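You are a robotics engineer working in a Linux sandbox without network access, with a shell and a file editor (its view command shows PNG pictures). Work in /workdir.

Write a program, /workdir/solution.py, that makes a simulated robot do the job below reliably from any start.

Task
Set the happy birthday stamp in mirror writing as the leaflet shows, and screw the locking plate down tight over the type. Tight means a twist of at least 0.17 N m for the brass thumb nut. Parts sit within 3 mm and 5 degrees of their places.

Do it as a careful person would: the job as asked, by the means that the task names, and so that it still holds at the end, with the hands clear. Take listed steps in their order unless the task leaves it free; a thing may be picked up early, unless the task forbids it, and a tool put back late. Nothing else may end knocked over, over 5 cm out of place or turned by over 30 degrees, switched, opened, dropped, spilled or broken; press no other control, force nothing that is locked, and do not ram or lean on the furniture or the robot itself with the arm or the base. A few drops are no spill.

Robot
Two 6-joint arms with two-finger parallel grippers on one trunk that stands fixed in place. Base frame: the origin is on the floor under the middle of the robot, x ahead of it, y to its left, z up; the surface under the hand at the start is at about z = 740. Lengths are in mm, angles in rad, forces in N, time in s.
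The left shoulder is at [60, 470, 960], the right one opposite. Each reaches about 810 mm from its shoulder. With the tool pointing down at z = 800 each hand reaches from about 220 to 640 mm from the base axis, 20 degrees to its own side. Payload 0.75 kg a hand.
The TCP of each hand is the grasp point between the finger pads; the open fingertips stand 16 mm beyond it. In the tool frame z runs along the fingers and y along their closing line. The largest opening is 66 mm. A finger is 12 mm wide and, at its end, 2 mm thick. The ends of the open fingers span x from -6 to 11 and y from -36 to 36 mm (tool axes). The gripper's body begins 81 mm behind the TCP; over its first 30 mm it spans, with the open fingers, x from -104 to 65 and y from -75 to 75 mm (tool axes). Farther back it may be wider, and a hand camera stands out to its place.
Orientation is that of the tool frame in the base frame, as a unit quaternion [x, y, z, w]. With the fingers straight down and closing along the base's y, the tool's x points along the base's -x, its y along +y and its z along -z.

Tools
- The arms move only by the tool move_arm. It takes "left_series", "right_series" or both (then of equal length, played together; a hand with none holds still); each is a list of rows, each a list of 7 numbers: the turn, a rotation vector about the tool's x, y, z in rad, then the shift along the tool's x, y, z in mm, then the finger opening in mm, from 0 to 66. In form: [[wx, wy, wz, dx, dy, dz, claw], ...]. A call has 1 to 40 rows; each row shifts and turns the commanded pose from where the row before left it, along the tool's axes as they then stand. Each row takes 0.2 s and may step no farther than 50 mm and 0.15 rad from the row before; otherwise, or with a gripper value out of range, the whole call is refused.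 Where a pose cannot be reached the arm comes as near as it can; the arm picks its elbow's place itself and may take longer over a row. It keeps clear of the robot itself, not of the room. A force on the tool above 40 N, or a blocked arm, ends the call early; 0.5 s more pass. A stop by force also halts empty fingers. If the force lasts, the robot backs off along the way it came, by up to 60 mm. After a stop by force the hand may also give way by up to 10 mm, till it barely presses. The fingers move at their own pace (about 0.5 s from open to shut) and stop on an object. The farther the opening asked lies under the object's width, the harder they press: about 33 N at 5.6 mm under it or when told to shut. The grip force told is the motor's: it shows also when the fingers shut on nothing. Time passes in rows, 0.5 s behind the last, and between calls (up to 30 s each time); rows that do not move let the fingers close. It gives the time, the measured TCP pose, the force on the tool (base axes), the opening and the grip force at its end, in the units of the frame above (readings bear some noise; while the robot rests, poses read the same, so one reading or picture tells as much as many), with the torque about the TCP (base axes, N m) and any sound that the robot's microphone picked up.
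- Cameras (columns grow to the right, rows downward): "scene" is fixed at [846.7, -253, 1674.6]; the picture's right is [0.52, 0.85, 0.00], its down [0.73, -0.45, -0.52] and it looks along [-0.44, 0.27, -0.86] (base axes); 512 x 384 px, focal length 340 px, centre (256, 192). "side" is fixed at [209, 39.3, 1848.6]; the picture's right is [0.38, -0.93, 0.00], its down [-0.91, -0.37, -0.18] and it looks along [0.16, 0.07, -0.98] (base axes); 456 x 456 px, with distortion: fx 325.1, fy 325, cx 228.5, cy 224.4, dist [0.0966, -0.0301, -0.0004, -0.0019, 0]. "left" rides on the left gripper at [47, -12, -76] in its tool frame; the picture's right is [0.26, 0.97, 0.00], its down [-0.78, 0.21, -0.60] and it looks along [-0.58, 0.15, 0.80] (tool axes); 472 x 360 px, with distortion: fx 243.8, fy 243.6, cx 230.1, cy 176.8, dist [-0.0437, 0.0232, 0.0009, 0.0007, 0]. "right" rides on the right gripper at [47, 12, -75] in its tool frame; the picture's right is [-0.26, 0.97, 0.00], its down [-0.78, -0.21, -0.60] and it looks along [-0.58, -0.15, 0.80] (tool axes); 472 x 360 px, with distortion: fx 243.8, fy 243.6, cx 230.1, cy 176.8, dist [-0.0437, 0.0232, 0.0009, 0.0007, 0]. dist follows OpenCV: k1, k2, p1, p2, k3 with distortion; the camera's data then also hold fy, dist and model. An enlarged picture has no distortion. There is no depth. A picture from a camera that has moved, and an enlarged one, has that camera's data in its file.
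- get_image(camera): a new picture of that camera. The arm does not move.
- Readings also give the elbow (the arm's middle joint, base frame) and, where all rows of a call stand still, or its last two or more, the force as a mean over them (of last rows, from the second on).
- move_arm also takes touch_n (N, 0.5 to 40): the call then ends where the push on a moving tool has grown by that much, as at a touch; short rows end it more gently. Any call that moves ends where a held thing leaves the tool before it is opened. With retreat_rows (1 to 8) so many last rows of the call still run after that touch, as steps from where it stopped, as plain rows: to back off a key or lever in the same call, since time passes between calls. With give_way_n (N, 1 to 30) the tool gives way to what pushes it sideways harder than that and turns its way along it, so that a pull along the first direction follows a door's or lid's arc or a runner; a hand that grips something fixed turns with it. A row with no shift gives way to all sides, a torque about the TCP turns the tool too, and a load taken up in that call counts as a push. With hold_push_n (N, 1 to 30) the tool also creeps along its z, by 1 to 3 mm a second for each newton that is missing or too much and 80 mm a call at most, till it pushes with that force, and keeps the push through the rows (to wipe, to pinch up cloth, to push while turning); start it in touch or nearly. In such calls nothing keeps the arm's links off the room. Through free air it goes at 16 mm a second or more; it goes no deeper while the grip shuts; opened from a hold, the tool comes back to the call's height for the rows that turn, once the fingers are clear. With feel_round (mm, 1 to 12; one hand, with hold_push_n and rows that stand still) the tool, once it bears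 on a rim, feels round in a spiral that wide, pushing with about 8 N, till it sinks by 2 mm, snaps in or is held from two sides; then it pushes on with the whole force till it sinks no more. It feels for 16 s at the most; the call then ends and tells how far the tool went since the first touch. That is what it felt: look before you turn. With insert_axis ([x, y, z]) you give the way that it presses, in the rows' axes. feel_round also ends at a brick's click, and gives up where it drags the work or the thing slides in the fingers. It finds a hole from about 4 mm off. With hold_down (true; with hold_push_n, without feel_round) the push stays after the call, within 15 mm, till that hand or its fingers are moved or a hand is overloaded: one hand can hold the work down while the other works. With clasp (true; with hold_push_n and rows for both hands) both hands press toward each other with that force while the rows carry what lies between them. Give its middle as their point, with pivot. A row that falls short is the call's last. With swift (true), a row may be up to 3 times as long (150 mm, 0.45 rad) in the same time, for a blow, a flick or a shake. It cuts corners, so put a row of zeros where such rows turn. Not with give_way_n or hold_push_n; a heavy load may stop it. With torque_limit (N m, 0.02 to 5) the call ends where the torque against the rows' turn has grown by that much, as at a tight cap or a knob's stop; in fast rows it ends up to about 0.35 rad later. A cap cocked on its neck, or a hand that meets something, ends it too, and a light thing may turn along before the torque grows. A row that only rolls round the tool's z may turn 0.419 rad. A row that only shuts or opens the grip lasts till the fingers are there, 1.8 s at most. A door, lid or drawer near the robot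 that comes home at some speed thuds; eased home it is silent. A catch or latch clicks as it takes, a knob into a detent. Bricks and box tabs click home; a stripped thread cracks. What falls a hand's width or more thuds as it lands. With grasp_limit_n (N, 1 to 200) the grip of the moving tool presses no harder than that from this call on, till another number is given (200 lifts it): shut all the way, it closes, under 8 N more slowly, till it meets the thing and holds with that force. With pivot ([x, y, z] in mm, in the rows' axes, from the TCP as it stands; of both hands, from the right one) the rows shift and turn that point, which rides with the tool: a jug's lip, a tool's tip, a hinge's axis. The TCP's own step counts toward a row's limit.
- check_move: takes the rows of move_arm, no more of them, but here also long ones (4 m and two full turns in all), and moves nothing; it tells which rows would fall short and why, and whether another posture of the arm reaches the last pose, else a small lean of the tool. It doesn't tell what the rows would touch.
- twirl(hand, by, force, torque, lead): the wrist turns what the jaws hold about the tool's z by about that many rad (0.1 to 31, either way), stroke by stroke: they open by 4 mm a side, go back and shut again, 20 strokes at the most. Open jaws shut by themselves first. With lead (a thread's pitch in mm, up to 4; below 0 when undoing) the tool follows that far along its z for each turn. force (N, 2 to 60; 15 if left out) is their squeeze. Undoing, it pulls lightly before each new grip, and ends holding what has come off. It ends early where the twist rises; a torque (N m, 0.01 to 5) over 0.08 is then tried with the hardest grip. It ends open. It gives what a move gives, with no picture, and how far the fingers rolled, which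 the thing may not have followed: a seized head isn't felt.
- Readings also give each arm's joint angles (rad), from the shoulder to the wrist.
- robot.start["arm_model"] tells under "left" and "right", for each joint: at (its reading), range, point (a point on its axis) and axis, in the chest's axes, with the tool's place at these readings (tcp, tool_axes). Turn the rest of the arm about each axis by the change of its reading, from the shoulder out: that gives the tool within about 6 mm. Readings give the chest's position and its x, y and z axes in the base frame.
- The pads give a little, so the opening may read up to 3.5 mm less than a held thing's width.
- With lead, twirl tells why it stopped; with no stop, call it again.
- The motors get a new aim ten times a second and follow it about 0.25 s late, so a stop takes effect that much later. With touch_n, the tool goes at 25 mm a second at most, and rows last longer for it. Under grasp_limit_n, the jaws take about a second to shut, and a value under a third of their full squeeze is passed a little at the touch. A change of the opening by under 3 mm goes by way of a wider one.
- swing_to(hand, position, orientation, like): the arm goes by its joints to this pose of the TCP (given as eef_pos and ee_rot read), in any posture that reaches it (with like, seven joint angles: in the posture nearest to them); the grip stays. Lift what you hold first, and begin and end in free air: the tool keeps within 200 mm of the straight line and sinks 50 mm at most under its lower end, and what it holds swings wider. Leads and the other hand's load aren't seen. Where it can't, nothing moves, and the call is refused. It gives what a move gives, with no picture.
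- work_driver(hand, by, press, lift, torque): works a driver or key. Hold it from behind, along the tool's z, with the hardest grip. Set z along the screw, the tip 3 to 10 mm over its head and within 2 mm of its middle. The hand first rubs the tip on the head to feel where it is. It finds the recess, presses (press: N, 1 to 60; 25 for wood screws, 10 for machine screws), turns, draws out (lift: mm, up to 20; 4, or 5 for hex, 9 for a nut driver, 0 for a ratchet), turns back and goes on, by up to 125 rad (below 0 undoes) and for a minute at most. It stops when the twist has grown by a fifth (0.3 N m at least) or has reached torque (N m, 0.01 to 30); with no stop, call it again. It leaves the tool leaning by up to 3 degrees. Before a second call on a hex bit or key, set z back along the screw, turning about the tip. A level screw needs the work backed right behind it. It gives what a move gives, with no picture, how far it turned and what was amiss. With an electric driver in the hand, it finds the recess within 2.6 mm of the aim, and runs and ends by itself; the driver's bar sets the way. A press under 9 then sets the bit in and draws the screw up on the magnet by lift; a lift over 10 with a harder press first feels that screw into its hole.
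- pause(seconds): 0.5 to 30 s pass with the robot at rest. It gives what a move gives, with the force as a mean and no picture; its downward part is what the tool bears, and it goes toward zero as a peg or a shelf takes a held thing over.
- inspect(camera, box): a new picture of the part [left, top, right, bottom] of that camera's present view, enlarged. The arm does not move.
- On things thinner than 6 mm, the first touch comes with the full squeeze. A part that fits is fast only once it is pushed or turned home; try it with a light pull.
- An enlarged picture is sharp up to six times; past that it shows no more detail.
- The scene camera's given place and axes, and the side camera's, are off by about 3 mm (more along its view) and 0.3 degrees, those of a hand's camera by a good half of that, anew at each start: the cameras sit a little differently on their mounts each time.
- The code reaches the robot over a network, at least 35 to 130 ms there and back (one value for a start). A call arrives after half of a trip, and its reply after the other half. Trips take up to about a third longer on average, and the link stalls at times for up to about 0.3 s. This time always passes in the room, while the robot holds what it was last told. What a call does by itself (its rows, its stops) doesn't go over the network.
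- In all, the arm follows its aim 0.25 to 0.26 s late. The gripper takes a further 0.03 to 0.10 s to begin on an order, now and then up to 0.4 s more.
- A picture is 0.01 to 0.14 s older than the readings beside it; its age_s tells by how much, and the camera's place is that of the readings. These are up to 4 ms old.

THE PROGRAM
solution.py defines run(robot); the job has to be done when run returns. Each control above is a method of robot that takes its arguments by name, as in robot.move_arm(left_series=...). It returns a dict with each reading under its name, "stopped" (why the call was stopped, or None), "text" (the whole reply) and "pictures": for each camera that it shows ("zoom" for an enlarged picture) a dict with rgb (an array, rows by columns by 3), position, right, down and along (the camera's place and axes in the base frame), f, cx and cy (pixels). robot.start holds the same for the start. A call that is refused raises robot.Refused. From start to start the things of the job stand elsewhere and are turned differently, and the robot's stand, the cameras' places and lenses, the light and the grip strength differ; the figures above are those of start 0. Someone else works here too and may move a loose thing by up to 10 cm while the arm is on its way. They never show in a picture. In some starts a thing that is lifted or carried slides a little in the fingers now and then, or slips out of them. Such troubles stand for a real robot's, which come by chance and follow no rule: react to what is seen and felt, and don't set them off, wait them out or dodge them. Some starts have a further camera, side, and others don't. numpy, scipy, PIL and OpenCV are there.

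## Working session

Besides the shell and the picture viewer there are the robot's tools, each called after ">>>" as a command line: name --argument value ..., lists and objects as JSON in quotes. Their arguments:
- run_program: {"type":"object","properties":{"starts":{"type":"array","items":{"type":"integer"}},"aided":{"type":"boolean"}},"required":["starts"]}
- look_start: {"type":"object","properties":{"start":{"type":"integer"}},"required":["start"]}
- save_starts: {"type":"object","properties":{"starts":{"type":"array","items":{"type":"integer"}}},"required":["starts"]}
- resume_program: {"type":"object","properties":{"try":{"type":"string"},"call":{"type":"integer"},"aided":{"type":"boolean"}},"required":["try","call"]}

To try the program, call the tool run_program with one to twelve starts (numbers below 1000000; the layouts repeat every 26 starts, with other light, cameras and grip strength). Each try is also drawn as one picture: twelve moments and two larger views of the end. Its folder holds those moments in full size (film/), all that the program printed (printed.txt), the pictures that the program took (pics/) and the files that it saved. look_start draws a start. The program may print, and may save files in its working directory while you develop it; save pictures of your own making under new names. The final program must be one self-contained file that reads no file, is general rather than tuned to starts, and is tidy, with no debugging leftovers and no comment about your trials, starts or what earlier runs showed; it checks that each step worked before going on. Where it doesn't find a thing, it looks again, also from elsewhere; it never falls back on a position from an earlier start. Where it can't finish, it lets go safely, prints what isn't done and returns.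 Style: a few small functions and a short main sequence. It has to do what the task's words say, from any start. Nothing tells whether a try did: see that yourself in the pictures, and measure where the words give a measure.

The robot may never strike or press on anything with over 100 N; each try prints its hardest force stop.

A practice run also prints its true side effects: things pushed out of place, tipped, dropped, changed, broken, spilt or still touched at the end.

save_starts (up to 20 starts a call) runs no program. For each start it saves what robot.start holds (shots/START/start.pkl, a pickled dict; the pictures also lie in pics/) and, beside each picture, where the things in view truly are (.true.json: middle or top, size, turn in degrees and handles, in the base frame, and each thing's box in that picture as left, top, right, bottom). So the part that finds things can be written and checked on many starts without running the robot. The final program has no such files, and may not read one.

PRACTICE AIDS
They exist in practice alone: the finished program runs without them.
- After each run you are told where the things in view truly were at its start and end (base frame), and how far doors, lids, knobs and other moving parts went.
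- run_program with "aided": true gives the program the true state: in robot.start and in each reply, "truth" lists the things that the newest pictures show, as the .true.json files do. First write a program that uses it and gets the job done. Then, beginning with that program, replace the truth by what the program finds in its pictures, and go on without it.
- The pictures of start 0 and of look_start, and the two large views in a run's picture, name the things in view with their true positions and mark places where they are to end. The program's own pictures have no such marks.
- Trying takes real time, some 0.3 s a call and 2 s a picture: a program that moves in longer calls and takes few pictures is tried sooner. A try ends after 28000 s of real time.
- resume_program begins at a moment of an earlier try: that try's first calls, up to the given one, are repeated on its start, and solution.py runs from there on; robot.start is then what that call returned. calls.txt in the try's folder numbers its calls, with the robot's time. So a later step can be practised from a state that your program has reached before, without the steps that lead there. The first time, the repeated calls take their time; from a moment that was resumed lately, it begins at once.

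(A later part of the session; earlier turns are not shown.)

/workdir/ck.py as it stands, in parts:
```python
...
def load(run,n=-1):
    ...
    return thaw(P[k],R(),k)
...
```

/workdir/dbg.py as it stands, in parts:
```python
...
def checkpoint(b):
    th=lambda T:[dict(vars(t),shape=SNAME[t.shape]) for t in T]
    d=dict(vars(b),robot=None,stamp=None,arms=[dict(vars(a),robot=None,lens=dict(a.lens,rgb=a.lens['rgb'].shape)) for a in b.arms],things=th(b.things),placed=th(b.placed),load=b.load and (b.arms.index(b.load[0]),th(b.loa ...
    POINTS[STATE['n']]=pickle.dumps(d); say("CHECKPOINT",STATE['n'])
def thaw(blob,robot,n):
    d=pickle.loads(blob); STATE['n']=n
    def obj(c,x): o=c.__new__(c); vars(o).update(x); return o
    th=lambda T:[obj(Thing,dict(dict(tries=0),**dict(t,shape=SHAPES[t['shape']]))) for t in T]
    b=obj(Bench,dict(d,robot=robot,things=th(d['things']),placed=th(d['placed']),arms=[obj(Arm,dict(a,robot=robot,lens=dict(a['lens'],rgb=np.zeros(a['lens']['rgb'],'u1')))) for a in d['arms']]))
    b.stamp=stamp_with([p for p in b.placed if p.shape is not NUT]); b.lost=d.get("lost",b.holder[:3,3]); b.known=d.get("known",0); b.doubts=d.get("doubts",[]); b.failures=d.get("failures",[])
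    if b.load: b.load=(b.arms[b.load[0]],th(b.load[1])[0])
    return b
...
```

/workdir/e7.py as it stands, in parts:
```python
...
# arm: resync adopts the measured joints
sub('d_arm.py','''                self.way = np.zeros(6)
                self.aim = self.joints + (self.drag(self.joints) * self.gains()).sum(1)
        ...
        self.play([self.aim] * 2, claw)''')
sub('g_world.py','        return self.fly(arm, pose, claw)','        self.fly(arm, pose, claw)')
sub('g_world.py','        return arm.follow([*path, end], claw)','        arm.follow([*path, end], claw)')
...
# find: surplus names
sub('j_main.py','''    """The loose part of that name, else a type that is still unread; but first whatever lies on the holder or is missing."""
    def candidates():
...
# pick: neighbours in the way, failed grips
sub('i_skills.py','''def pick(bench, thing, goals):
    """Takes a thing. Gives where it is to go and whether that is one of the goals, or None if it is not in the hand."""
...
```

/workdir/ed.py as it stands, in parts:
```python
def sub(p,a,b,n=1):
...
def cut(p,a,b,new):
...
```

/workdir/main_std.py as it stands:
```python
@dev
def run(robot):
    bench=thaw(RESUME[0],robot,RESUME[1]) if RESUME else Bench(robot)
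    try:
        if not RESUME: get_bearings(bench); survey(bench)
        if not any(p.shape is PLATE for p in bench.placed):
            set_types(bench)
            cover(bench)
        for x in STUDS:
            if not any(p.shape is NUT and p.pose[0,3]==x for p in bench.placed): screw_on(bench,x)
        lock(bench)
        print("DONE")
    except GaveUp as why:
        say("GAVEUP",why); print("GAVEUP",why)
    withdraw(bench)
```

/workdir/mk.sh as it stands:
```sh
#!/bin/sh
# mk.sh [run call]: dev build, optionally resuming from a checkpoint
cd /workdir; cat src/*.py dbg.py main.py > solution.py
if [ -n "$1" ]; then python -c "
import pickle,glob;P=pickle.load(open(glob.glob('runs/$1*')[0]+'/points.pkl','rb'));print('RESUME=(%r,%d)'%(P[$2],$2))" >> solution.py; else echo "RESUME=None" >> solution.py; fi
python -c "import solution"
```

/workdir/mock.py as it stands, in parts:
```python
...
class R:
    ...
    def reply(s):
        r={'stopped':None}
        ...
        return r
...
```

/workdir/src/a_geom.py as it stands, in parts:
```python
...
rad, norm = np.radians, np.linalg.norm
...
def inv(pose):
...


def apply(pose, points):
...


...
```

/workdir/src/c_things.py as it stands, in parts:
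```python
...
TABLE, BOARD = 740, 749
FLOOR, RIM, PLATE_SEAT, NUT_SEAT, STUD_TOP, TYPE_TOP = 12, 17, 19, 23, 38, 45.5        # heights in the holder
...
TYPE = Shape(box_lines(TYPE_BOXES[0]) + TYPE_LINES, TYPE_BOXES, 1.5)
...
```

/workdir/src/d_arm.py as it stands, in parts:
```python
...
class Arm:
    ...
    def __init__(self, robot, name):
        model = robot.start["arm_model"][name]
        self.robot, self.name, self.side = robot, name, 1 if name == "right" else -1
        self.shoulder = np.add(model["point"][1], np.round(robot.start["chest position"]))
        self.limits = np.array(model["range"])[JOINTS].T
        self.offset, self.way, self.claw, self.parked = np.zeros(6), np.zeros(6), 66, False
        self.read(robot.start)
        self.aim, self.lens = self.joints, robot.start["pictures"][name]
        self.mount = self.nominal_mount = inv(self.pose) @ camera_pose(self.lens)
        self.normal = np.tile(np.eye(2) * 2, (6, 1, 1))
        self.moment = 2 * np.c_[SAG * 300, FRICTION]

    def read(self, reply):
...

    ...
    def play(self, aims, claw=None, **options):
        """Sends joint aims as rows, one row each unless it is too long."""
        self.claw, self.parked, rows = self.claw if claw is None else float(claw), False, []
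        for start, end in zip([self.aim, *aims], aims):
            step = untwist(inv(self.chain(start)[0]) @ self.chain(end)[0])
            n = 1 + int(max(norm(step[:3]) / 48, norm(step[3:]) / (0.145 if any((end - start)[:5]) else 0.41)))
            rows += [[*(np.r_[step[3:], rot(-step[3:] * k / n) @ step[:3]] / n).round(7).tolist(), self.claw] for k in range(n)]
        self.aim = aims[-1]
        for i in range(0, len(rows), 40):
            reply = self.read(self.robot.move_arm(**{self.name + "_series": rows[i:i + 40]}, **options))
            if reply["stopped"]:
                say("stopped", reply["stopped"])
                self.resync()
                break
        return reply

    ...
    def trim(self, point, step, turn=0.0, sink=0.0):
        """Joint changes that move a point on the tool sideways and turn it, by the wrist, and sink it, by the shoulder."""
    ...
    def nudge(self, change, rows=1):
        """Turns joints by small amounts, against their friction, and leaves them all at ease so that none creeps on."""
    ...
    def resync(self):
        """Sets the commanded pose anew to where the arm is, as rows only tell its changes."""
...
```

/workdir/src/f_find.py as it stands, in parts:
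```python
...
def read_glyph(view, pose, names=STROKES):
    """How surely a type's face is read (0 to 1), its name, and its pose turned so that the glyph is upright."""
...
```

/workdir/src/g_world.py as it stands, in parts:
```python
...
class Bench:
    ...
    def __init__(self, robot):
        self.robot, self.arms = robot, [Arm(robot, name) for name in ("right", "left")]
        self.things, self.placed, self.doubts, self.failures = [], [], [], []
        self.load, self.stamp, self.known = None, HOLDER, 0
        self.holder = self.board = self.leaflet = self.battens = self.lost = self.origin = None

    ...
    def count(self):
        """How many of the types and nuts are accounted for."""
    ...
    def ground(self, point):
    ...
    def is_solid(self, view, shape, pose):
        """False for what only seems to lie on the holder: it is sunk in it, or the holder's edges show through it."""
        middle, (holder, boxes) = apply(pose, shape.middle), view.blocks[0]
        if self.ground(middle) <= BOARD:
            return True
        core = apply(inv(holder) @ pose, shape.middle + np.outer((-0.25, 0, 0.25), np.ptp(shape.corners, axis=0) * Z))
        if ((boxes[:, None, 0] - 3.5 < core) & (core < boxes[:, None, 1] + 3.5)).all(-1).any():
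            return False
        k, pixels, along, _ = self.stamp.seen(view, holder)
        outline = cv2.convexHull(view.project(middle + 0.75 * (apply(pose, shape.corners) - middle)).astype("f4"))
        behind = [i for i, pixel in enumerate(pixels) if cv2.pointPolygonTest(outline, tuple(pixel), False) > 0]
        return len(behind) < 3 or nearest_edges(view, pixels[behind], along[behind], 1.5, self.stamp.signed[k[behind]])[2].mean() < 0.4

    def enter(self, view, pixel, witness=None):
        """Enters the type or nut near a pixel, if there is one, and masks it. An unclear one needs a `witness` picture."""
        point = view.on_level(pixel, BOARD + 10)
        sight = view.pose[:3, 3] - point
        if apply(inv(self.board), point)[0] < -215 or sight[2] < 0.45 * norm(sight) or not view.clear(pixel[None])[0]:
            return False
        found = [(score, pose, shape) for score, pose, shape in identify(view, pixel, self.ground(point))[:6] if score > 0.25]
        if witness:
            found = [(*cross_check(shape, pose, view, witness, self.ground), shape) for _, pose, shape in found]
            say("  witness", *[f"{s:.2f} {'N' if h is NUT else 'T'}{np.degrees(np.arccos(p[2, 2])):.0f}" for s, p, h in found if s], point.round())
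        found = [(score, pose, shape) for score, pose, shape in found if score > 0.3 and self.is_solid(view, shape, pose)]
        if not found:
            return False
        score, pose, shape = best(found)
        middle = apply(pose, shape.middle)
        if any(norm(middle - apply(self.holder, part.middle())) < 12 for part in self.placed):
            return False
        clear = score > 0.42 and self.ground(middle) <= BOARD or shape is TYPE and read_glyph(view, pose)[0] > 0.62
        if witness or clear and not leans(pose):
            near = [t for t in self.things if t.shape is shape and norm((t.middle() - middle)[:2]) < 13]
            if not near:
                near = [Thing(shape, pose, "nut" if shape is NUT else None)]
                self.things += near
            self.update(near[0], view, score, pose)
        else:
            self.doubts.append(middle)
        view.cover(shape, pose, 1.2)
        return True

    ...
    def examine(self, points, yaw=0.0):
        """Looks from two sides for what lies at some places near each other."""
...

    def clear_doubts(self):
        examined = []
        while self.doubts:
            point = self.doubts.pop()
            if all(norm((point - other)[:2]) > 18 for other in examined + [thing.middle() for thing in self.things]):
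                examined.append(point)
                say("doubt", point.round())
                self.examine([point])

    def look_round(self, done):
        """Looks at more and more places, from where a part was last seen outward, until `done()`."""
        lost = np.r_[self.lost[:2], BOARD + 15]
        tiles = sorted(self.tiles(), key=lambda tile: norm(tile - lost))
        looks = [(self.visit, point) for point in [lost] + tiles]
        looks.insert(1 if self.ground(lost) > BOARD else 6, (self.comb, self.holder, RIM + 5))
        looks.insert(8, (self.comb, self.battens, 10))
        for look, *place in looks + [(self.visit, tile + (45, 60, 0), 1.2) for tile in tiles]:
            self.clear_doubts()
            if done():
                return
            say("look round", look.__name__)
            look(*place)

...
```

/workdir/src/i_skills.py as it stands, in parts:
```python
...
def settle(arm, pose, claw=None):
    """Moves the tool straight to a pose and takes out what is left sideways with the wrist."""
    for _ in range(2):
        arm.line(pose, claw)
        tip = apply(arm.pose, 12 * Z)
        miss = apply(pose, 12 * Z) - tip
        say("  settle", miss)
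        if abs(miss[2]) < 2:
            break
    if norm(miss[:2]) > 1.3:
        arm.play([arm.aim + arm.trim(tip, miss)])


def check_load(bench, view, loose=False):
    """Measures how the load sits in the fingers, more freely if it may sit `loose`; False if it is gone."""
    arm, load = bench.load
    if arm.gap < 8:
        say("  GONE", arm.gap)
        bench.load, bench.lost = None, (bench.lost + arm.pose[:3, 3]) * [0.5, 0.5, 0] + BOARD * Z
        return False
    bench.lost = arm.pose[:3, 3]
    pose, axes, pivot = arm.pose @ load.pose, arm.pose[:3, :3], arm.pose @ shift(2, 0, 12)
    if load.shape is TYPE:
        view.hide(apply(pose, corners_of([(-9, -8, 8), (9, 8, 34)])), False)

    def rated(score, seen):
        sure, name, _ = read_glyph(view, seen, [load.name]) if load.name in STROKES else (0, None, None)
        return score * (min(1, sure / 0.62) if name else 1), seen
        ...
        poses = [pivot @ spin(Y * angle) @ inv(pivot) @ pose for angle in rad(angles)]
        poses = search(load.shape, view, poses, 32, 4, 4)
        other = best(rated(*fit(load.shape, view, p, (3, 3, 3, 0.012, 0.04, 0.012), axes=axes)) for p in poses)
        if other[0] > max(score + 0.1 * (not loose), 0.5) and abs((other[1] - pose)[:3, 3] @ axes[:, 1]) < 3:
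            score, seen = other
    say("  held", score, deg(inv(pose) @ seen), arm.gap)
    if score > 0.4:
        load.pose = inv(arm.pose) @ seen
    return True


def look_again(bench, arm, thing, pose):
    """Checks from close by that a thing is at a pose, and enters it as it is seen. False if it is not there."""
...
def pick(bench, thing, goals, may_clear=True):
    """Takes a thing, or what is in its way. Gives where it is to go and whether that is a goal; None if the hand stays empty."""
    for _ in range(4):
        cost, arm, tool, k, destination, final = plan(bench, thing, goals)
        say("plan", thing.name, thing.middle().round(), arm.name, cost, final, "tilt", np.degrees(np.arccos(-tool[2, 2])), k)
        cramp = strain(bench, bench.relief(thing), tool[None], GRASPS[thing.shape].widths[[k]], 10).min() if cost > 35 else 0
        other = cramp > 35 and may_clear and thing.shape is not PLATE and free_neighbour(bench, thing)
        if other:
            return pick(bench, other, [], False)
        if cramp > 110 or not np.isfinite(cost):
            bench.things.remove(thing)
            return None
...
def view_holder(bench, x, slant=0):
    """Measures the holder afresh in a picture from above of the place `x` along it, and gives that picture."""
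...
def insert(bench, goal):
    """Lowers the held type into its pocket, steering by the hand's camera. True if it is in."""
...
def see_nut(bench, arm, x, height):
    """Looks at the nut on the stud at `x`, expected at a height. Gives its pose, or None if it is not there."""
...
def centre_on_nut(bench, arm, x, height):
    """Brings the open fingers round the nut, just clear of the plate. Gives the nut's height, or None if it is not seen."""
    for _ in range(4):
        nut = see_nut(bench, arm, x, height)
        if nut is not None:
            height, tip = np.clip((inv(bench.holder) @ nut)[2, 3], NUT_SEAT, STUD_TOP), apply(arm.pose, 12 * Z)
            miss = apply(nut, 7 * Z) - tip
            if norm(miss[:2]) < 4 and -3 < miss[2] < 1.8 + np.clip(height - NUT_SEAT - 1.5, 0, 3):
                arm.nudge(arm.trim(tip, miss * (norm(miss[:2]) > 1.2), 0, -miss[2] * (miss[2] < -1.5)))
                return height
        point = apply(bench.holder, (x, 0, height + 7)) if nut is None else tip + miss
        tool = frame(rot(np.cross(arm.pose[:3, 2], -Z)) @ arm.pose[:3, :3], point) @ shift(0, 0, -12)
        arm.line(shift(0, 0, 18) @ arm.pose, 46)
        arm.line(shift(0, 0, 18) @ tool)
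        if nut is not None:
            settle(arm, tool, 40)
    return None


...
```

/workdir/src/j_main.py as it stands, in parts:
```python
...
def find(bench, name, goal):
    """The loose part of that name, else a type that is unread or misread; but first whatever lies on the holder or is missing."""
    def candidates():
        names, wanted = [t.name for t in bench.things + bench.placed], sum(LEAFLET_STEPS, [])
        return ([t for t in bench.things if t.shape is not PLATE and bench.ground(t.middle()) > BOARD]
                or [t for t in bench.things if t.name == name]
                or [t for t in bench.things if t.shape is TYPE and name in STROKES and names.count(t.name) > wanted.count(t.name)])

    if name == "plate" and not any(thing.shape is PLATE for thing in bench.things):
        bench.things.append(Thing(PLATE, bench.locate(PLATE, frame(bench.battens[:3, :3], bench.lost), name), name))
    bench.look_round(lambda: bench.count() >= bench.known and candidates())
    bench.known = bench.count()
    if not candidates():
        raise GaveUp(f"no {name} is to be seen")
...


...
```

```bash
cd /workdir; cp main_std.py main.py; cat > e9.py <<'E'
from ed import *
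sub('d_arm.py','''        self.offset, self.way, self.claw, self.parked = np.zeros(6), np.zeros(6), 66, False
''','''        self.offset, self.way, self.claw, self.parked, self.partner = np.zeros(6), np.zeros(6), 66, False, None
''')
sub('d_arm.py','''        """Sends joint aims as rows, one row each unless it is too long."""''','''        """Sends joint aims as rows, one row each unless it is too long. A stop changes the commanded poses of both hands."""''')
sub('d_arm.py','''                self.resync()
                break
''','''                self.partner.read(reply)
                self.resync()
                self.partner.resync()
                break
''')
sub('g_world.py','''        self.things, self.placed, self.doubts''','''        self.arms[1].partner, self.arms[0].partner = self.arms
        self.things, self.placed, self.doubts''')
sub('g_world.py','''        """False for what only seems to lie on the holder: it is sunk in it, or the holder's edges show through it."""''',
'''        """False for what only seems to lie on the holder: an upended or faceless type, a thing sunk in it or one that it shows through."""''')
sub('g_world.py','''            return True
        core =''','''            return True
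        if shape is TYPE and (pose[2, 2] < -0.55 or pose[2, 2] > 0.9 and read_glyph(view, pose)[0] < 0.62):
            return False
        core =''')
sub('g_world.py','if score > 0.3 and self.is_solid(view, shape, pose)]','if score > (0.4 if witness else 0.3) and self.is_solid(view, shape, pose)]')
sub('g_world.py','def clear_doubts(self):','def clear_doubts(self, yaw=0.0):')
sub('g_world.py','self.examine([point])','self.examine([point], yaw)')
cut('g_world.py','''        looks = [(self.visit, point) for point in [lost] + tiles]''','''            if done():''','''        looks = [(self.visit, point) for point in [lost] + tiles] + [(self.visit, tile + (45, 60, 0), 1.2) for tile in tiles]
        soon = len(looks) if self.count() >= self.known else 1 if self.ground(lost) > BOARD else 6
        looks.insert(soon, (self.comb, self.holder, RIM + 5))
        looks.insert(max(soon, 8), (self.comb, self.battens, 10))
        for k, (look, *place) in enumerate(looks):
            self.clear_doubts(1.2 * (k > len(tiles) + 3))
''')
sub('i_skills.py','''        bench.load, bench.lost = None, (bench.lost + arm.pose[:3, 3]) * [0.5, 0.5, 0] + BOARD * Z
''','''        back = (bench.lost - arm.pose[:3, 3])[:2]
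        bench.load, bench.lost = None, np.r_[arm.pose[:2, 3] + back / max(1, norm(back) / 30), BOARD]
''')
sub('i_skills.py','''        if abs(miss[2]) < 2:
            break
''','''        if abs(miss[2]) < 2:
            break
        if abs(miss[2]) > 5:
            arm.resync()
''')
cut('i_skills.py','''    for _ in range(4):
        nut = see_nut(''','''        point = apply(bench.holder, (x, 0, height + 7))''','''    for attempt in range(7):
        nut = see_nut(bench, arm, x, height)
        if nut is not None:
            height, tip = np.clip((inv(bench.holder) @ nut)[2, 3], NUT_SEAT, STUD_TOP), apply(arm.pose, 12 * Z)
            miss = apply(nut, 7 * Z) - tip
            if norm(miss[:2]) < 4.5 and abs(miss[2]) < 9:
                deep = -3 - attempt / 4 < miss[2] < 1.8 + attempt / 2 + np.clip(height - NUT_SEAT - 1.5, 0, 3)
                arm.nudge(arm.trim(tip, miss * (norm(miss[:2]) > 1.2), 0, -miss[2] * (miss[2] < -1.5 or not deep)))
                if deep:
                    return height
                continue
''')
sub('i_skills.py','''        if reply["stopped"]:
            return stroke == 0 and gap > 20 and''','''        if "torque" in (reply["stopped"] or ""):
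            return stroke == 0 and min(gap, arm.gap) > 21 and''')
sub('j_main.py','''names.count(t.name) > wanted.count(t.name)])
''','''names.count(t.name) > wanted.count(t.name)
                    and (t.name is None or t.tries < 2)])

    def complete():
        return bench.count() >= bench.known and candidates()
''')
sub('j_main.py','''    bench.look_round(lambda: bench.count() >= bench.known and candidates())
''','''    if not complete():
        view_holder(bench, 0)
    bench.look_round(complete)
''')
s=open('dbg.py').read()
s=s.replace("dict(vars(a),robot=None,lens","dict(vars(a),robot=None,partner=None,lens").replace("    if b.load: b.load=","    b.arms[1].partner,b.arms[0].partner=b.arms\n    if b.load: b.load=")
open('dbg.py','w').write(s)
E
python e9.py; ./mk.sh; python lint.py; python - <<'E'
import json,glob,numpy as np
for n in range(20):
    d=json.load(open(glob.glob(f'/workdir/shots/{n}/pics/*scene*.true.json')[0]))
    t=[t for t in (d if isinstance(d,list) else d['things']) if 'holder' in str(t.get('name',t))][0]
    m=np.array(t['middle'][:2]); a=np.radians(t['turn'] if 'turn' in t else [v for k,v in t.items() if 'turn' in k][0])
    out=[]
    for s in (1,-1):
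        p=m+s*112*np.array([np.cos(a),np.sin(a)]); sh=np.array([60,470*np.sign(p[1]-m[1])]); sp=p-sh
        out.append(round(sp[0]-np.sqrt(578**2-sp[1]**2)) if np.hypot(*sp)>586 else 0)
    print(n,m,round(np.degrees(a)),out)
E
```

```text
undefined set()Traceback (most recent call last):
  File "<stdin>", line 5, in <module>
KeyError: 'middle'
```

```bash
cd /workdir; python - <<'E'
import json,glob,numpy as np
for n in range(20):
    d=json.load(open(glob.glob(f'/workdir/shots/{n}/pics/*scene*.true.json')[0]))
    t=[t for t in (d if isinstance(d,list) else d['things']) if 'holder' in str(t.get('name',t))][0]
    if n==0: print(t)
    m=np.array([v for k,v in t.items() if 'middle' in k or 'cent' in k or 'pos' in k][0][:2]); a=np.radians([v for k,v in t.items() if 'turn' in k or 'yaw' in k][0])
    out=[]
    for s in (1,-1):
        p=m+s*112*np.array([np.cos(a),np.sin(a)]); sh=np.array([60,470*np.sign(p[1]-m[1])]); sp=p-sh
        out.append(round(sp[0]-np.sqrt(578**2-sp[1]**2)) if np.hypot(*sp)>586 else 0)
    print(n,m,round(np.degrees(a)),out)
E
```

```text
{'name': 'greeting stamp holder', 'centre': [410.0, -15.0, 768.0], 'size': [260.0, 72.0, 38.0], 'yaw': -90.0, 'tilt': 0, 'foot_top_z': [749.0, 787.0], 'box': [205, 180, 290, 237]}
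0 [410. -15.] -90 [0, 0]
1 [510.  35.] -90 [26, 0]
2 [460.  35.] -90 [0, 0]
3 [460.  35.] -90 [0, 0]
4 [460.  35.] -90 [0, 0]
5 [410. -15.] -90 [0, 0]
6 [460.  35.] -90 [0, 0]
7 [397. -36.] -101 [0, 0]
8 [460. -15.] -90 [0, 0]
9 [422.   3.] 92 [0, 0]
10 [460. -15.] -90 [0, 0]
11 [445.  13.] -90 [0, 0]
12 [416. -36.] -40 [0, 0]
13 [460. -15.] -90 [0, 0]
14 [460. -15.] -90 [0, 0]
15 [482. 100.] 88 [0, 66]
16 [410. -15.] -90 [0, 0]
17 [460.  85.] -90 [29, 0]
18 [460.  35.] -90 [0, 0]
19 [460.  85.] -90 [29, 0]
```

```bash
cd /workdir; cp -r src src_bak039; ./mk.sh; tail -20 solution.py
```

```text
        arm.roll(starts[arm],0.4,40); centre_on_nut(bench,arm,x,NUT_SEAT); arm.grip(0); T=[]
        for k in range(7):
            arm.roll(arm.rolled()+0.03,0.06,0); T.append(round(arm.torque*100))
        say("  probe",arm.name,T)
@dev
def run(robot):
    bench=thaw(RESUME[0],robot,RESUME[1]) if RESUME else Bench(robot)
    try:
        if not RESUME: get_bearings(bench); survey(bench)
        if not any(p.shape is PLATE for p in bench.placed):
            set_types(bench)
            cover(bench)
        for x in STUDS:
            if not any(p.shape is NUT and p.pose[0,3]==x for p in bench.placed): screw_on(bench,x)
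        lock(bench)
        print("DONE")
    except GaveUp as why:
        say("GAVEUP",why); print("GAVEUP",why)
    withdraw(bench)
RESUME=None
```

>>> run_program --starts '[5,2,14,41,38,27,43,29,36,39,37,44]'

```text
start 5: the program ran to its end; ended at 1523 s after 754 calls; force stops 0; side effects: none; picture: runs/039_start5/film.png
truly, at the start (base frame, mm): greeting stamp holder middle [410.0, -15.0, 768.0], turned -90.0 degrees; leaf type middle [484.0, -43.0, 766.0], turned 109.0 degrees; flower type middle [472.0, 88.0, 766.0], turned 35.0 degrees; letter h type middle [507.0, 328.0, 756.0], turned 90.0 degrees; letter a type middle [591.0, 156.0, 766.0], turned -140.0 degrees; letter p type middle [486.0, -98.0, 766.0], turned 36.0 degrees; letter p type middle [331.0, 213.0, 766.0], turned -25.0 degrees; letter y type middle [293.0, -117.0, 766.0], turned 88.0 degrees; flower type middle [333.0, -140.0, 766.0], turned -64.0 degrees; leaf type middle [255.0, 237.0, 749.0], turned 105.0 degrees; letter b type middle [583.0, -186.0, 766.0], turned 90.0 degrees; letter i type middle [273.0, -402.0, 757.0], turned 160.0 degrees; letter r type middle [405.0, 375.0, 757.0], turned -175.0 degrees; letter t type middle [469.0, -341.0, 766.0], turned 115.0 degrees; letter h type middle [545.0, -282.0, 766.0], turned 48.0 degrees; letter d type middle [384.0, 353.0, 747.0], turned -71.0 degrees
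truly, at the end (base frame, mm): greeting stamp holder middle [396.0, -16.0, 768.0], turned -94.0 degrees; leaf type middle [409.0, -85.0, 778.0], turned 86.0 degrees; flower type middle [417.0, 33.0, 778.0], turned 86.0 degrees; letter h type middle [380.0, -7.0, 778.0], turned 86.0 degrees; letter a type middle [382.0, 27.0, 778.0], turned -94.0 degrees; letter p type middle [413.0, -17.0, 778.0], turned -94.0 degrees; letter p type middle [414.0, -1.0, 778.0], turned -94.0 degrees; letter y type middle [416.0, 16.0, 778.0], turned -94.0 degrees; flower type middle [410.0, -68.0, 778.0], turned 86.0 degrees; leaf type middle [418.0, 50.0, 778.0], turned 86.0 degrees; letter b type middle [375.0, -74.0, 778.0], turned -94.0 degrees; letter i type middle [376.0, -58.0, 778.0], turned 86.0 degrees; letter r type middle [377.0, -40.0, 778.0], turned -94.0 degrees; letter t type middle [379.0, -24.0, 778.0], turned -94.0 degrees; letter h type middle [411.0, -51.0, 778.0], turned -94.0 degrees; letter d type middle [381.0, 11.0, 778.0], turned -94.0 degrees
DONE
cpu 273 t 1523.2

start 2: the program ran to its end; ended at 1475 s after 782 calls; force stops 0; side effects: none; picture: runs/039_start2/film.png
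truly, at the start (base frame, mm): greeting stamp holder middle [460.0, 35.0, 768.0], turned -90.0 degrees; leaf type middle [347.0, 275.0, 766.0], turned 169.0 degrees; flower type middle [546.0, 333.0, 766.0], turned -41.0 degrees; letter h type middle [339.0, 211.0, 766.0], turned -34.0 degrees; letter a type middle [391.0, 453.0, 757.0], turned -160.0 degrees; letter p type middle [556.0, -269.0, 766.0], turned 146.0 degrees; letter p type middle [337.0, 92.0, 766.0], turned 82.0 degrees; letter y type middle [344.0, -194.0, 766.0], turned 56.0 degrees; flower type middle [518.0, -32.0, 766.0], turned 13.0 degrees; leaf type middle [511.0, 433.0, 757.0], turned -103.0 degrees; letter b type middle [413.0, -317.0, 757.0], turned -73.0 degrees; letter i type middle [536.0, 26.0, 766.0], turned 105.0 degrees; letter r type middle [607.0, 284.0, 766.0], turned 25.0 degrees; letter t type middle [303.0, -45.0, 757.0], turned 55.0 degrees; letter h type middle [548.0, -170.0, 766.0], turned -23.0 degrees; letter d type middle [390.0, 166.0, 766.0], turned -65.0 degrees
truly, at the end (base frame, mm): greeting stamp holder middle [465.0, 35.0, 768.0], turned -90.0 degrees; leaf type middle [483.0, -32.0, 778.0], turned 90.0 degrees; flower type middle [482.0, 87.0, 778.0], turned -90.0 degrees; letter h type middle [449.0, 44.0, 778.0], turned -90.0 degrees; letter a type middle [483.0, 19.0, 778.0], turned -89.0 degrees; letter p type middle [482.0, 53.0, 778.0], turned -90.0 degrees; letter p type middle [482.0, 35.0, 778.0], turned -90.0 degrees; letter y type middle [448.0, 95.0, 778.0], turned -90.0 degrees; flower type middle [483.0, -15.0, 778.0], turned 90.0 degrees; leaf type middle [482.0, 103.0, 778.0], turned 90.0 degrees; letter b type middle [449.0, -24.0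, 778.0], turned -90.0 degrees; letter i type middle [449.0, -7.0, 778.0], turned 90.0 degrees; letter r type middle [449.0, 10.0, 778.0], turned -90.0 degrees; letter t type middle [449.0, 27.0, 778.0], turned -90.0 degrees; letter h type middle [483.0, 2.0, 778.0], turned 90.0 degrees; letter d type middle [449.0, 61.0, 778.0], turned -90.0 degrees
GAVEUP a nut is not to be seen on its stud
cpu 277 t 1475.0

start 14: the program ran to its end; ended at 1397 s after 718 calls; force stops 0; side effects: none; picture: runs/039_start14/film.png
truly, at the start (base frame, mm): greeting stamp holder middle [460.0, -15.0, 768.0], turned -90.0 degrees; leaf type middle [382.0, -55.0, 766.0], turned 94.0 degrees; flower type middle [374.0, 7.0, 766.0], turned 90.0 degrees; letter h type middle [611.0, 277.0, 766.0], turned -177.0 degrees; letter a type middle [358.0, 244.0, 766.0], turned -60.0 degrees; letter p type middle [375.0, -108.0, 766.0], turned 62.0 degrees; letter p type middle [444.0, 295.0, 766.0], turned 159.0 degrees; letter y type middle [493.0, -226.0, 766.0], turned 106.0 degrees; flower type middle [531.0, 396.0, 757.0], turned -81.0 degrees; leaf type middle [396.0, 394.0, 757.0], turned -91.0 degrees; letter b type middle [596.0, -275.0, 766.0], turned -155.0 degrees; letter i type middle [394.0, -387.0, 749.0], turned -22.0 degrees; letter r type middle [342.0, 158.0, 766.0], turned -47.0 degrees; letter t type middle [414.0, -402.0, 757.0], turned 114.0 degrees; letter h type middle [499.0, -307.0, 766.0], turned 168.0 degrees; letter d type middle [594.0, 336.0, 757.0], turned 92.0 degrees
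truly, at the end (base frame, mm): greeting stamp holder middle [445.0, -16.0, 768.0], turned -95.0 degrees; leaf type middle [457.0, -85.0, 778.0], turned -95.0 degrees; flower type middle [458.0, -68.0, 778.0], turned 85.0 degrees; letter h type middle [429.0, -6.0, 778.0], turned 85.0 degrees; letter a type middle [432.0, 28.0, 778.0], turned -95.0 degrees; letter p type middle [463.0, -17.0, 778.0], turned -95.0 degrees; letter p type middle [464.0, 0.0, 778.0], turned -95.0 degrees; letter y type middle [466.0, 16.0, 778.0], turned -95.0 degrees; flower type middle [467.0, 34.0, 778.0], turned -95.0 degrees; leaf type middle [469.0, 50.0, 778.0], turned -95.0 degrees; letter b type middle [424.0, -73.0, 778.0], turned -95.0 degrees; letter i type middle [425.0, -56.0, 778.0], turned -95.0 degrees; letter r type middle [427.0, -40.0, 778.0], turned -95.0 degrees; letter t type middle [428.0, -23.0, 778.0], turned -95.0 degrees; letter h type middle [460.0, -51.0, 778.0], turned -95.0 degrees; letter d type middle [431.0, 11.0, 778.0], turned -95.0 degrees
DONE
cpu 240 t 1396.5

start 41: the program ran to its end; ended at 1572 s after 730 calls; force stops 0; side effects: none; picture: runs/039_start41/film.png
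truly, at the start (base frame, mm): greeting stamp holder middle [482.0, 100.0, 768.0], turned 88.0 degrees; leaf type middle [380.0, 319.0, 766.0], turned 57.0 degrees; flower type middle [347.0, 197.0, 766.0], turned 89.0 degrees; letter h type middle [300.0, 71.0, 757.0], turned -144.0 degrees; letter a type middle [391.0, 204.0, 766.0], turned -114.0 degrees; letter p type middle [363.0, -74.0, 766.0], turned -115.0 degrees; letter p type middle [617.0, 354.0, 757.0], turned -73.0 degrees; letter y type middle [632.0, -197.0, 766.0], turned -125.0 degrees; flower type middle [365.0, 104.0, 766.0], turned -69.0 degrees; leaf type middle [532.0, 402.0, 757.0], turned 153.0 degrees; letter b type middle [615.0, -273.0, 766.0], turned -11.0 degrees; letter i type middle [430.0, -351.0, 766.0], turned 71.0 degrees; letter r type middle [403.0, 396.0, 757.0], turned 15.0 degrees; letter t type middle [304.0, -82.0, 757.0], turned -165.0 degrees; letter h type middle [571.0, -326.0, 766.0], turned -92.0 degrees; letter d type middle [558.0, 203.0, 766.0], turned 76.0 degrees
truly, at the end (base frame, mm): greeting stamp holder middle [431.0, 102.0, 768.0], turned 67.0 degrees; leaf type middle [441.0, 171.0, 778.0], turned 67.0 degrees; flower type middle [435.0, 155.0, 778.0], turned 67.0 degrees; letter h type middle [429.0, 140.0, 778.0], turned 68.0 degrees; letter a type middle [422.0, 124.0, 778.0], turned 67.0 degrees; letter p type middle [409.0, 93.0, 778.0], turned 68.0 degrees; letter p type middle [416.0, 109.0, 778.0], turned 68.0 degrees; letter y type middle [403.0, 77.0, 778.0], turned 68.0 degrees; flower type middle [396.0, 61.0, 778.0], turned 67.0 degrees; leaf type middle [357.0, 155.0, 766.0], turned 180.0 degrees; letter b type middle [469.0, 150.0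, 778.0], turned 67.0 degrees; letter i type middle [463.0, 135.0, 778.0], turned 67.0 degrees; letter r type middle [457.0, 119.0, 778.0], turned 68.0 degrees; letter t type middle [450.0, 103.0, 778.0], turned 67.0 degrees; letter h type middle [444.0, 88.0, 778.0], turned -113.0 degrees; letter d type middle [437.0, 72.0, 778.0], turned 67.0 degrees
DONE
cpu 298 t 1572.1

start 38: the program ran to its end; ended at 1620 s after 839 calls; force stops 0; side effects: none; picture: runs/039_start38/film.png
truly, at the start (base frame, mm): greeting stamp holder middle [416.0, -36.0, 768.0], turned -40.0 degrees; leaf type middle [335.0, 193.0, 766.0], turned 137.0 degrees; flower type middle [382.0, 170.0, 766.0], turned -16.0 degrees; letter h type middle [583.0, 297.0, 766.0], turned -108.0 degrees; letter a type middle [420.0, 317.0, 766.0], turned -71.0 degrees; letter p type middle [606.0, -235.0, 766.0], turned 129.0 degrees; letter p type middle [506.0, 320.0, 766.0], turned 100.0 degrees; letter y type middle [627.0, -180.0, 766.0], turned -152.0 degrees; flower type middle [629.0, 249.0, 766.0], turned 162.0 degrees; leaf type middle [586.0, 143.0, 766.0], turned -154.0 degrees; letter b type middle [332.0, -258.0, 766.0], turned 147.0 degrees; letter i type middle [394.0, -193.0, 766.0], turned 74.0 degrees; letter r type middle [633.0, 158.0, 766.0], turned 79.0 degrees; letter t type middle [496.0, -337.0, 766.0], turned -145.0 degrees; letter h type middle [517.0, -277.0, 766.0], turned 99.0 degrees; letter d type middle [557.0, 337.0, 757.0], turned 112.0 degrees
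truly, at the end (base frame, mm): greeting stamp holder middle [409.0, -29.0, 768.0], turned -48.0 degrees; leaf type middle [467.0, -69.0, 778.0], turned -48.0 degrees; flower type middle [456.0, -56.0, 778.0], turned 132.0 degrees; letter h type middle [391.0, -35.0, 778.0], turned 132.0 degrees; letter a type middle [368.0, -10.0, 778.0], turned -48.0 degrees; letter p type middle [422.0, -19.0, 778.0], turned -48.0 degrees; letter p type middle [411.0, -6.0, 778.0], turned -48.0 degrees; letter y type middle [357.0, 3.0, 778.0], turned -48.0 degrees; flower type middle [388.0, 19.0, 778.0], turned 132.0 degrees; leaf type middle [377.0, 32.0, 778.0], turned 132.0 degrees; letter b type middle [436.0, -85.0, 778.0], turned -48.0 degrees; letter i type middle [425.0, -73.0, 778.0], turned -48.0 degrees; letter r type middle [414.0, -60.0, 778.0], turned -48.0 degrees; letter t type middle [402.0, -48.0, 778.0], turned -48.0 degrees; letter h type middle [445.0, -44.0, 778.0], turned -48.0 degrees; letter d type middle [380.0, -22.0, 778.0], turned -48.0 degrees
DONE
cpu 257 t 1619.8

start 27: the program ran to its end; ended at 2627 s after 1565 calls; force stops 0; side effects: none; picture: runs/039_start27/film.png
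truly, at the start (base frame, mm): greeting stamp holder middle [510.0, 35.0, 768.0], turned -90.0 degrees; leaf type middle [623.0, 234.0, 766.0], turned 100.0 degrees; flower type middle [640.0, 299.0, 766.0], turned -125.0 degrees; letter h type middle [581.0, 172.0, 766.0], turned -47.0 degrees; letter a type middle [520.0, 199.0, 766.0], turned 73.0 degrees; letter p type middle [422.0, 117.0, 766.0], turned 57.0 degrees; letter p type middle [356.0, 136.0, 757.0], turned -178.0 degrees; letter y type middle [421.0, 78.0, 766.0], turned -133.0 degrees; flower type middle [587.0, 275.0, 766.0], turned -27.0 degrees; leaf type middle [583.0, -27.0, 766.0], turned 102.0 degrees; letter b type middle [611.0, -349.0, 757.0], turned 178.0 degrees; letter i type middle [639.0, -238.0, 766.0], turned -131.0 degrees; letter r type middle [458.0, 435.0, 757.0], turned -43.0 degrees; letter t type middle [400.0, -232.0, 766.0], turned -40.0 degrees; letter h type middle [429.0, -114.0, 766.0], turned 119.0 degrees; letter d type middle [725.0, 298.0, 747.0], turned 38.0 degrees
truly, at the end (base frame, mm): greeting stamp holder middle [554.0, 74.0, 768.0], turned -84.0 degrees; leaf type middle [624.0, 234.0, 766.0], turned 100.0 degrees; flower type middle [641.0, 299.0, 766.0], turned -125.0 degrees; letter h type middle [579.0, 3.0, 779.0], turned -84.0 degrees; letter a type middle [567.0, 63.0, 774.0], turned -160.0 degrees; letter p type middle [423.0, 117.0, 766.0], turned 57.0 degrees; letter p type middle [564.0, 97.0, 774.0], turned 36.0 degrees; letter y type middle [422.0, 78.0, 766.0], turned -133.0 degrees; flower type middle [410.0, 16.0, 766.0], turned 97.0 degrees; leaf type middle [590.0, -60.0, 766.0], turned 96.0 degrees; letter b type middle [611.0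, -349.0, 757.0], turned 178.0 degrees; letter i type middle [640.0, -238.0, 766.0], turned -131.0 degrees; letter r type middle [458.0, 435.0, 757.0], turned -43.0 degrees; letter t type middle [401.0, -232.0, 766.0], turned -40.0 degrees; letter h type middle [430.0, -114.0, 766.0], turned 119.0 degrees; letter d type middle [725.0, 298.0, 747.0], turned 38.0 degrees
GAVEUP the flower could not be taken
cpu 562 t 2626.7

start 43: the program ran to its end; ended at 1481 s after 749 calls; force stops 0; side effects: none; picture: runs/039_start43/film.png
truly, at the start (base frame, mm): greeting stamp holder middle [460.0, 85.0, 768.0], turned -90.0 degrees; leaf type middle [384.0, 463.0, 757.0], turned 117.0 degrees; flower type middle [344.0, 128.0, 766.0], turned -31.0 degrees; letter h type middle [305.0, 244.0, 747.0], turned -123.0 degrees; letter a type middle [635.0, 457.0, 757.0], turned -132.0 degrees; letter p type middle [387.0, 185.0, 766.0], turned 120.0 degrees; letter p type middle [342.0, 56.0, 766.0], turned 95.0 degrees; letter y type middle [393.0, 15.0, 766.0], turned 16.0 degrees; flower type middle [367.0, 347.0, 766.0], turned -88.0 degrees; leaf type middle [513.0, 495.0, 757.0], turned -175.0 degrees; letter b type middle [418.0, -66.0, 766.0], turned 88.0 degrees; letter i type middle [299.0, -144.0, 757.0], turned 78.0 degrees; letter r type middle [336.0, 294.0, 766.0], turned -168.0 degrees; letter t type middle [294.0, 77.0, 757.0], turned -173.0 degrees; letter h type middle [549.0, -323.0, 757.0], turned -92.0 degrees; letter d type middle [471.0, 460.0, 757.0], turned -69.0 degrees
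truly, at the end (base frame, mm): greeting stamp holder middle [445.0, 80.0, 768.0], turned -94.0 degrees; leaf type middle [458.0, 12.0, 778.0], turned 86.0 degrees; flower type middle [466.0, 130.0, 778.0], turned 86.0 degrees; letter h type middle [429.0, 90.0, 778.0], turned 86.0 degrees; letter a type middle [461.0, 62.0, 778.0], turned -94.0 degrees; letter p type middle [463.0, 80.0, 778.0], turned -94.0 degrees; letter p type middle [464.0, 96.0, 778.0], turned -94.0 degrees; letter y type middle [465.0, 113.0, 778.0], turned -94.0 degrees; flower type middle [459.0, 29.0, 778.0], turned -94.0 degrees; leaf type middle [468.0, 147.0, 778.0], turned 86.0 degrees; letter b type middle [424.0, 23.0, 778.0], turned -94.0 degrees; letter i type middle [426.0, 40.0, 778.0], turned -94.0 degrees; letter r type middle [427.0, 57.0, 778.0], turned -94.0 degrees; letter t type middle [428.0, 73.0, 778.0], turned -94.0 degrees; letter h type middle [460.0, 46.0, 778.0], turned -94.0 degrees; letter d type middle [430.0, 107.0, 778.0], turned -94.0 degrees
DONE
cpu 256 t 1481.4

start 29: the program ran to its end; ended at 1642 s after 888 calls; force stops 0; side effects: none; picture: runs/039_start29/film.png
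truly, at the start (base frame, mm): greeting stamp holder middle [460.0, 35.0, 768.0], turned -90.0 degrees; leaf type middle [552.0, 221.0, 766.0], turned 177.0 degrees; flower type middle [546.0, 335.0, 766.0], turned -180.0 degrees; letter h type middle [376.0, 148.0, 766.0], turned -53.0 degrees; letter a type middle [360.0, 435.0, 757.0], turned 30.0 degrees; letter p type middle [502.0, -206.0, 766.0], turned -110.0 degrees; letter p type middle [304.0, 186.0, 757.0], turned -25.0 degrees; letter y type middle [470.0, -297.0, 766.0], turned -168.0 degrees; flower type middle [642.0, 289.0, 766.0], turned -138.0 degrees; leaf type middle [365.0, 30.0, 766.0], turned -25.0 degrees; letter b type middle [299.0, -228.0, 757.0], turned -51.0 degrees; letter i type middle [434.0, -162.0, 766.0], turned -40.0 degrees; letter r type middle [559.0, 283.0, 766.0], turned 61.0 degrees; letter t type middle [518.0, -250.0, 766.0], turned 24.0 degrees; letter h type middle [403.0, -345.0, 757.0], turned -26.0 degrees; letter d type middle [478.0, 214.0, 766.0], turned -9.0 degrees
truly, at the end (base frame, mm): greeting stamp holder middle [477.0, 55.0, 768.0], turned -74.0 degrees; leaf type middle [474.0, 125.0, 778.0], turned 106.0 degrees; flower type middle [508.0, 11.0, 778.0], turned -74.0 degrees; letter h type middle [503.0, 27.0, 778.0], turned 106.0 degrees; letter a type middle [498.0, 43.0, 778.0], turned -74.0 degrees; letter p type middle [489.0, 76.0, 778.0], turned -74.0 degrees; letter p type middle [493.0, 60.0, 778.0], turned -74.0 degrees; letter y type middle [484.0, 92.0, 778.0], turned -74.0 degrees; flower type middle [479.0, 108.0, 778.0], turned 106.0 degrees; leaf type middle [513.0, -5.0, 778.0], turned 106.0 degrees; letter b type middle [478.0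, -7.0, 778.0], turned -74.0 degrees; letter i type middle [473.0, 10.0, 778.0], turned -74.0 degrees; letter r type middle [468.0, 26.0, 778.0], turned -74.0 degrees; letter t type middle [463.0, 42.0, 778.0], turned -74.0 degrees; letter h type middle [458.0, 58.0, 778.0], turned 106.0 degrees; letter d type middle [454.0, 74.0, 778.0], turned -74.0 degrees
DONE
cpu 288 t 1642.3

start 36: the program ran to its end; ended at 1411 s after 692 calls; force stops 0; side effects: none; picture: runs/039_start36/film.png
truly, at the start (base frame, mm): greeting stamp holder middle [460.0, -15.0, 768.0], turned -90.0 degrees; leaf type middle [554.0, 359.0, 757.0], turned 5.0 degrees; flower type middle [602.0, 175.0, 766.0], turned -86.0 degrees; letter h type middle [629.0, 278.0, 766.0], turned -125.0 degrees; letter a type middle [470.0, 155.0, 766.0], turned -32.0 degrees; letter p type middle [434.0, -225.0, 766.0], turned 56.0 degrees; letter p type middle [564.0, 196.0, 766.0], turned -105.0 degrees; letter y type middle [359.0, -71.0, 766.0], turned -29.0 degrees; flower type middle [342.0, 359.0, 749.0], turned 178.0 degrees; leaf type middle [321.0, 375.0, 757.0], turned -120.0 degrees; letter b type middle [351.0, -121.0, 766.0], turned -88.0 degrees; letter i type middle [392.0, 71.0, 766.0], turned -10.0 degrees; letter r type middle [642.0, 204.0, 766.0], turned 3.0 degrees; letter t type middle [368.0, -387.0, 747.0], turned -29.0 degrees; letter h type middle [628.0, -208.0, 766.0], turned 16.0 degrees; letter d type middle [447.0, 368.0, 757.0], turned 148.0 degrees
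truly, at the end (base frame, mm): greeting stamp holder middle [443.0, -19.0, 768.0], turned -93.0 degrees; leaf type middle [463.0, 48.0, 778.0], turned -93.0 degrees; flower type middle [457.0, -71.0, 778.0], turned -93.0 degrees; letter h type middle [426.0, -10.0, 778.0], turned 87.0 degrees; letter a type middle [428.0, 24.0, 778.0], turned -93.0 degrees; letter p type middle [460.0, -20.0, 778.0], turned -93.0 degrees; letter p type middle [460.0, -3.0, 778.0], turned -93.0 degrees; letter y type middle [461.0, 14.0, 778.0], turned -93.0 degrees; flower type middle [462.0, 31.0, 778.0], turned -93.0 degrees; leaf type middle [456.0, -87.0, 778.0], turned -93.0 degrees; letter b type middle [423.0, -77.0, 778.0], turned -93.0 degrees; letter i type middle [424.0, -61.0, 778.0], turned 87.0 degrees; letter r type middle [425.0, -44.0, 778.0], turned -93.0 degrees; letter t type middle [425.0, -27.0, 778.0], turned -93.0 degrees; letter h type middle [458.0, -54.0, 778.0], turned 88.0 degrees; letter d type middle [427.0, 7.0, 778.0], turned -93.0 degrees
DONE
cpu 245 t 1410.8

start 39: the program ran to its end; ended at 2248 s after 1716 calls; force stops 0; side effects: none; picture: runs/039_start39/film.png
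truly, at the start (base frame, mm): greeting stamp holder middle [460.0, -15.0, 768.0], turned -90.0 degrees; leaf type middle [384.0, -97.0, 766.0], turned 160.0 degrees; flower type middle [558.0, 372.0, 757.0], turned -68.0 degrees; letter h type middle [333.0, 155.0, 766.0], turned -162.0 degrees; letter a type middle [635.0, 138.0, 766.0], turned -169.0 degrees; letter p type middle [318.0, -351.0, 757.0], turned -149.0 degrees; letter p type middle [640.0, 203.0, 766.0], turned 49.0 degrees; letter y type middle [309.0, 23.0, 757.0], turned 3.0 degrees; flower type middle [454.0, 184.0, 766.0], turned 38.0 degrees; leaf type middle [573.0, 267.0, 766.0], turned 0.0 degrees; letter b type middle [541.0, -210.0, 766.0], turned 145.0 degrees; letter i type middle [340.0, -172.0, 766.0], turned 106.0 degrees; letter r type middle [500.0, 210.0, 766.0], turned -22.0 degrees; letter t type middle [358.0, -57.0, 766.0], turned 119.0 degrees; letter h type middle [305.0, -130.0, 757.0], turned 84.0 degrees; letter d type middle [586.0, 317.0, 766.0], turned 103.0 degrees
truly, at the end (base frame, mm): greeting stamp holder middle [423.0, -44.0, 768.0], turned -92.0 degrees; leaf type middle [378.0, -101.0, 766.0], turned 176.0 degrees; flower type middle [558.0, 372.0, 757.0], turned -68.0 degrees; letter h type middle [360.0, -3.0, 766.0], turned -92.0 degrees; letter a type middle [439.0, -56.0, 779.0], turned -92.0 degrees; letter p type middle [320.0, -341.0, 747.0], turned 137.0 degrees; letter p type middle [440.0, -39.0, 779.0], turned -92.0 degrees; letter y type middle [309.0, 23.0, 757.0], turned 3.0 degrees; flower type middle [453.0, 190.0, 766.0], turned 39.0 degrees; leaf type middle [573.0, 265.0, 766.0], turned 0.0 degrees; letter b type middle [541.0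, -212.0, 766.0], turned 145.0 degrees; letter i type middle [340.0, -175.0, 766.0], turned 106.0 degrees; letter r type middle [500.0, 208.0, 766.0], turned -22.0 degrees; letter t type middle [358.0, -60.0, 766.0], turned 119.0 degrees; letter h type middle [360.0, 63.0, 766.0], turned -88.0 degrees; letter d type middle [586.0, 315.0, 766.0], turned 103.0 degrees
GAVEUP not all types stand in their pockets
cpu 453 t 2247.8

start 37: the program ran to its end; ended at 1334 s after 679 calls; force stops 0; side effects: none; picture: runs/039_start37/film.png
truly, at the start (base frame, mm): greeting stamp holder middle [445.0, 13.0, 768.0], turned -90.0 degrees; leaf type middle [332.0, 225.0, 766.0], turned -23.0 degrees; flower type middle [550.0, 328.0, 766.0], turned -29.0 degrees; letter h type middle [501.0, 263.0, 766.0], turned 172.0 degrees; letter a type middle [432.0, 213.0, 766.0], turned -45.0 degrees; letter p type middle [542.0, -141.0, 766.0], turned -114.0 degrees; letter p type middle [343.0, 338.0, 766.0], turned -146.0 degrees; letter y type middle [398.0, -297.0, 766.0], turned 122.0 degrees; flower type middle [321.0, 60.0, 766.0], turned 71.0 degrees; leaf type middle [373.0, 93.0, 766.0], turned -135.0 degrees; letter b type middle [511.0, -279.0, 766.0], turned 97.0 degrees; letter i type middle [329.0, -91.0, 766.0], turned -96.0 degrees; letter r type middle [506.0, 114.0, 766.0], turned 156.0 degrees; letter t type middle [627.0, 47.0, 766.0], turned 3.0 degrees; letter h type middle [321.0, -161.0, 766.0], turned 36.0 degrees; letter d type middle [658.0, 313.0, 749.0], turned -82.0 degrees
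truly, at the end (base frame, mm): greeting stamp holder middle [434.0, 25.0, 768.0], turned -92.0 degrees; leaf type middle [453.0, 92.0, 778.0], turned -92.0 degrees; flower type middle [453.0, 75.0, 778.0], turned -92.0 degrees; letter h type middle [417.0, 34.0, 778.0], turned -92.0 degrees; letter a type middle [418.0, 68.0, 778.0], turned -92.0 degrees; letter p type middle [452.0, 41.0, 778.0], turned -92.0 degrees; letter p type middle [451.0, 24.0, 778.0], turned -92.0 degrees; letter y type middle [419.0, 85.0, 778.0], turned -92.0 degrees; flower type middle [449.0, -27.0, 778.0], turned 88.0 degrees; leaf type middle [448.0, -43.0, 778.0], turned -92.0 degrees; letter b type middle [415.0, -34.0, 778.0], turned -92.0 degrees; letter i type middle [415.0, -17.0, 778.0], turned 88.0 degrees; letter r type middle [416.0, 0.0, 778.0], turned -92.0 degrees; letter t type middle [417.0, 17.0, 778.0], turned -92.0 degrees; letter h type middle [450.0, -10.0, 778.0], turned 88.0 degrees; letter d type middle [418.0, 51.0, 778.0], turned -92.0 degrees
DONE
cpu 243 t 1334.3

start 44: the program ran to its end; ended at 1573 s after 795 calls; force stops 0; side effects: none; picture: runs/039_start44/film.png
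truly, at the start (base frame, mm): greeting stamp holder middle [460.0, 35.0, 768.0], turned -90.0 degrees; leaf type middle [301.0, 366.0, 757.0], turned 148.0 degrees; flower type middle [309.0, 151.0, 757.0], turned -12.0 degrees; letter h type middle [378.0, 284.0, 766.0], turned -3.0 degrees; letter a type middle [300.0, -7.0, 747.0], turned -25.0 degrees; letter p type middle [314.0, -177.0, 757.0], turned -69.0 degrees; letter p type middle [502.0, 437.0, 757.0], turned 61.0 degrees; letter y type middle [440.0, -294.0, 766.0], turned -63.0 degrees; flower type middle [397.0, 406.0, 747.0], turned -70.0 degrees; leaf type middle [532.0, 106.0, 766.0], turned 30.0 degrees; letter b type middle [358.0, -96.0, 766.0], turned 164.0 degrees; letter i type middle [634.0, -130.0, 766.0], turned -157.0 degrees; letter r type middle [628.0, 256.0, 766.0], turned 161.0 degrees; letter t type middle [380.0, 147.0, 766.0], turned 104.0 degrees; letter h type middle [688.0, -215.0, 749.0], turned 108.0 degrees; letter d type middle [351.0, 327.0, 766.0], turned -12.0 degrees
truly, at the end (base frame, mm): greeting stamp holder middle [444.0, 47.0, 768.0], turned -89.0 degrees; leaf type middle [460.0, 115.0, 778.0], turned 91.0 degrees; flower type middle [463.0, -4.0, 778.0], turned 91.0 degrees; letter h type middle [462.0, 13.0, 778.0], turned 90.0 degrees; letter a type middle [427.0, 88.0, 778.0], turned -89.0 degrees; letter p type middle [461.0, 64.0, 778.0], turned -89.0 degrees; letter p type middle [461.0, 47.0, 778.0], turned -89.0 degrees; letter y type middle [427.0, 106.0, 778.0], turned -89.0 degrees; flower type middle [461.0, 98.0, 778.0], turned -89.0 degrees; leaf type middle [463.0, -21.0, 778.0], turned 91.0 degrees; letter b type middle [429.0, -13.0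, 778.0], turned -89.0 degrees; letter i type middle [429.0, 4.0, 778.0], turned -89.0 degrees; letter r type middle [428.0, 21.0, 778.0], turned -89.0 degrees; letter t type middle [428.0, 38.0, 778.0], turned -89.0 degrees; letter h type middle [427.0, 55.0, 778.0], turned -89.0 degrees; letter d type middle [427.0, 72.0, 778.0], turned -89.0 degrees
DONE
cpu 283 t 1573.0
```

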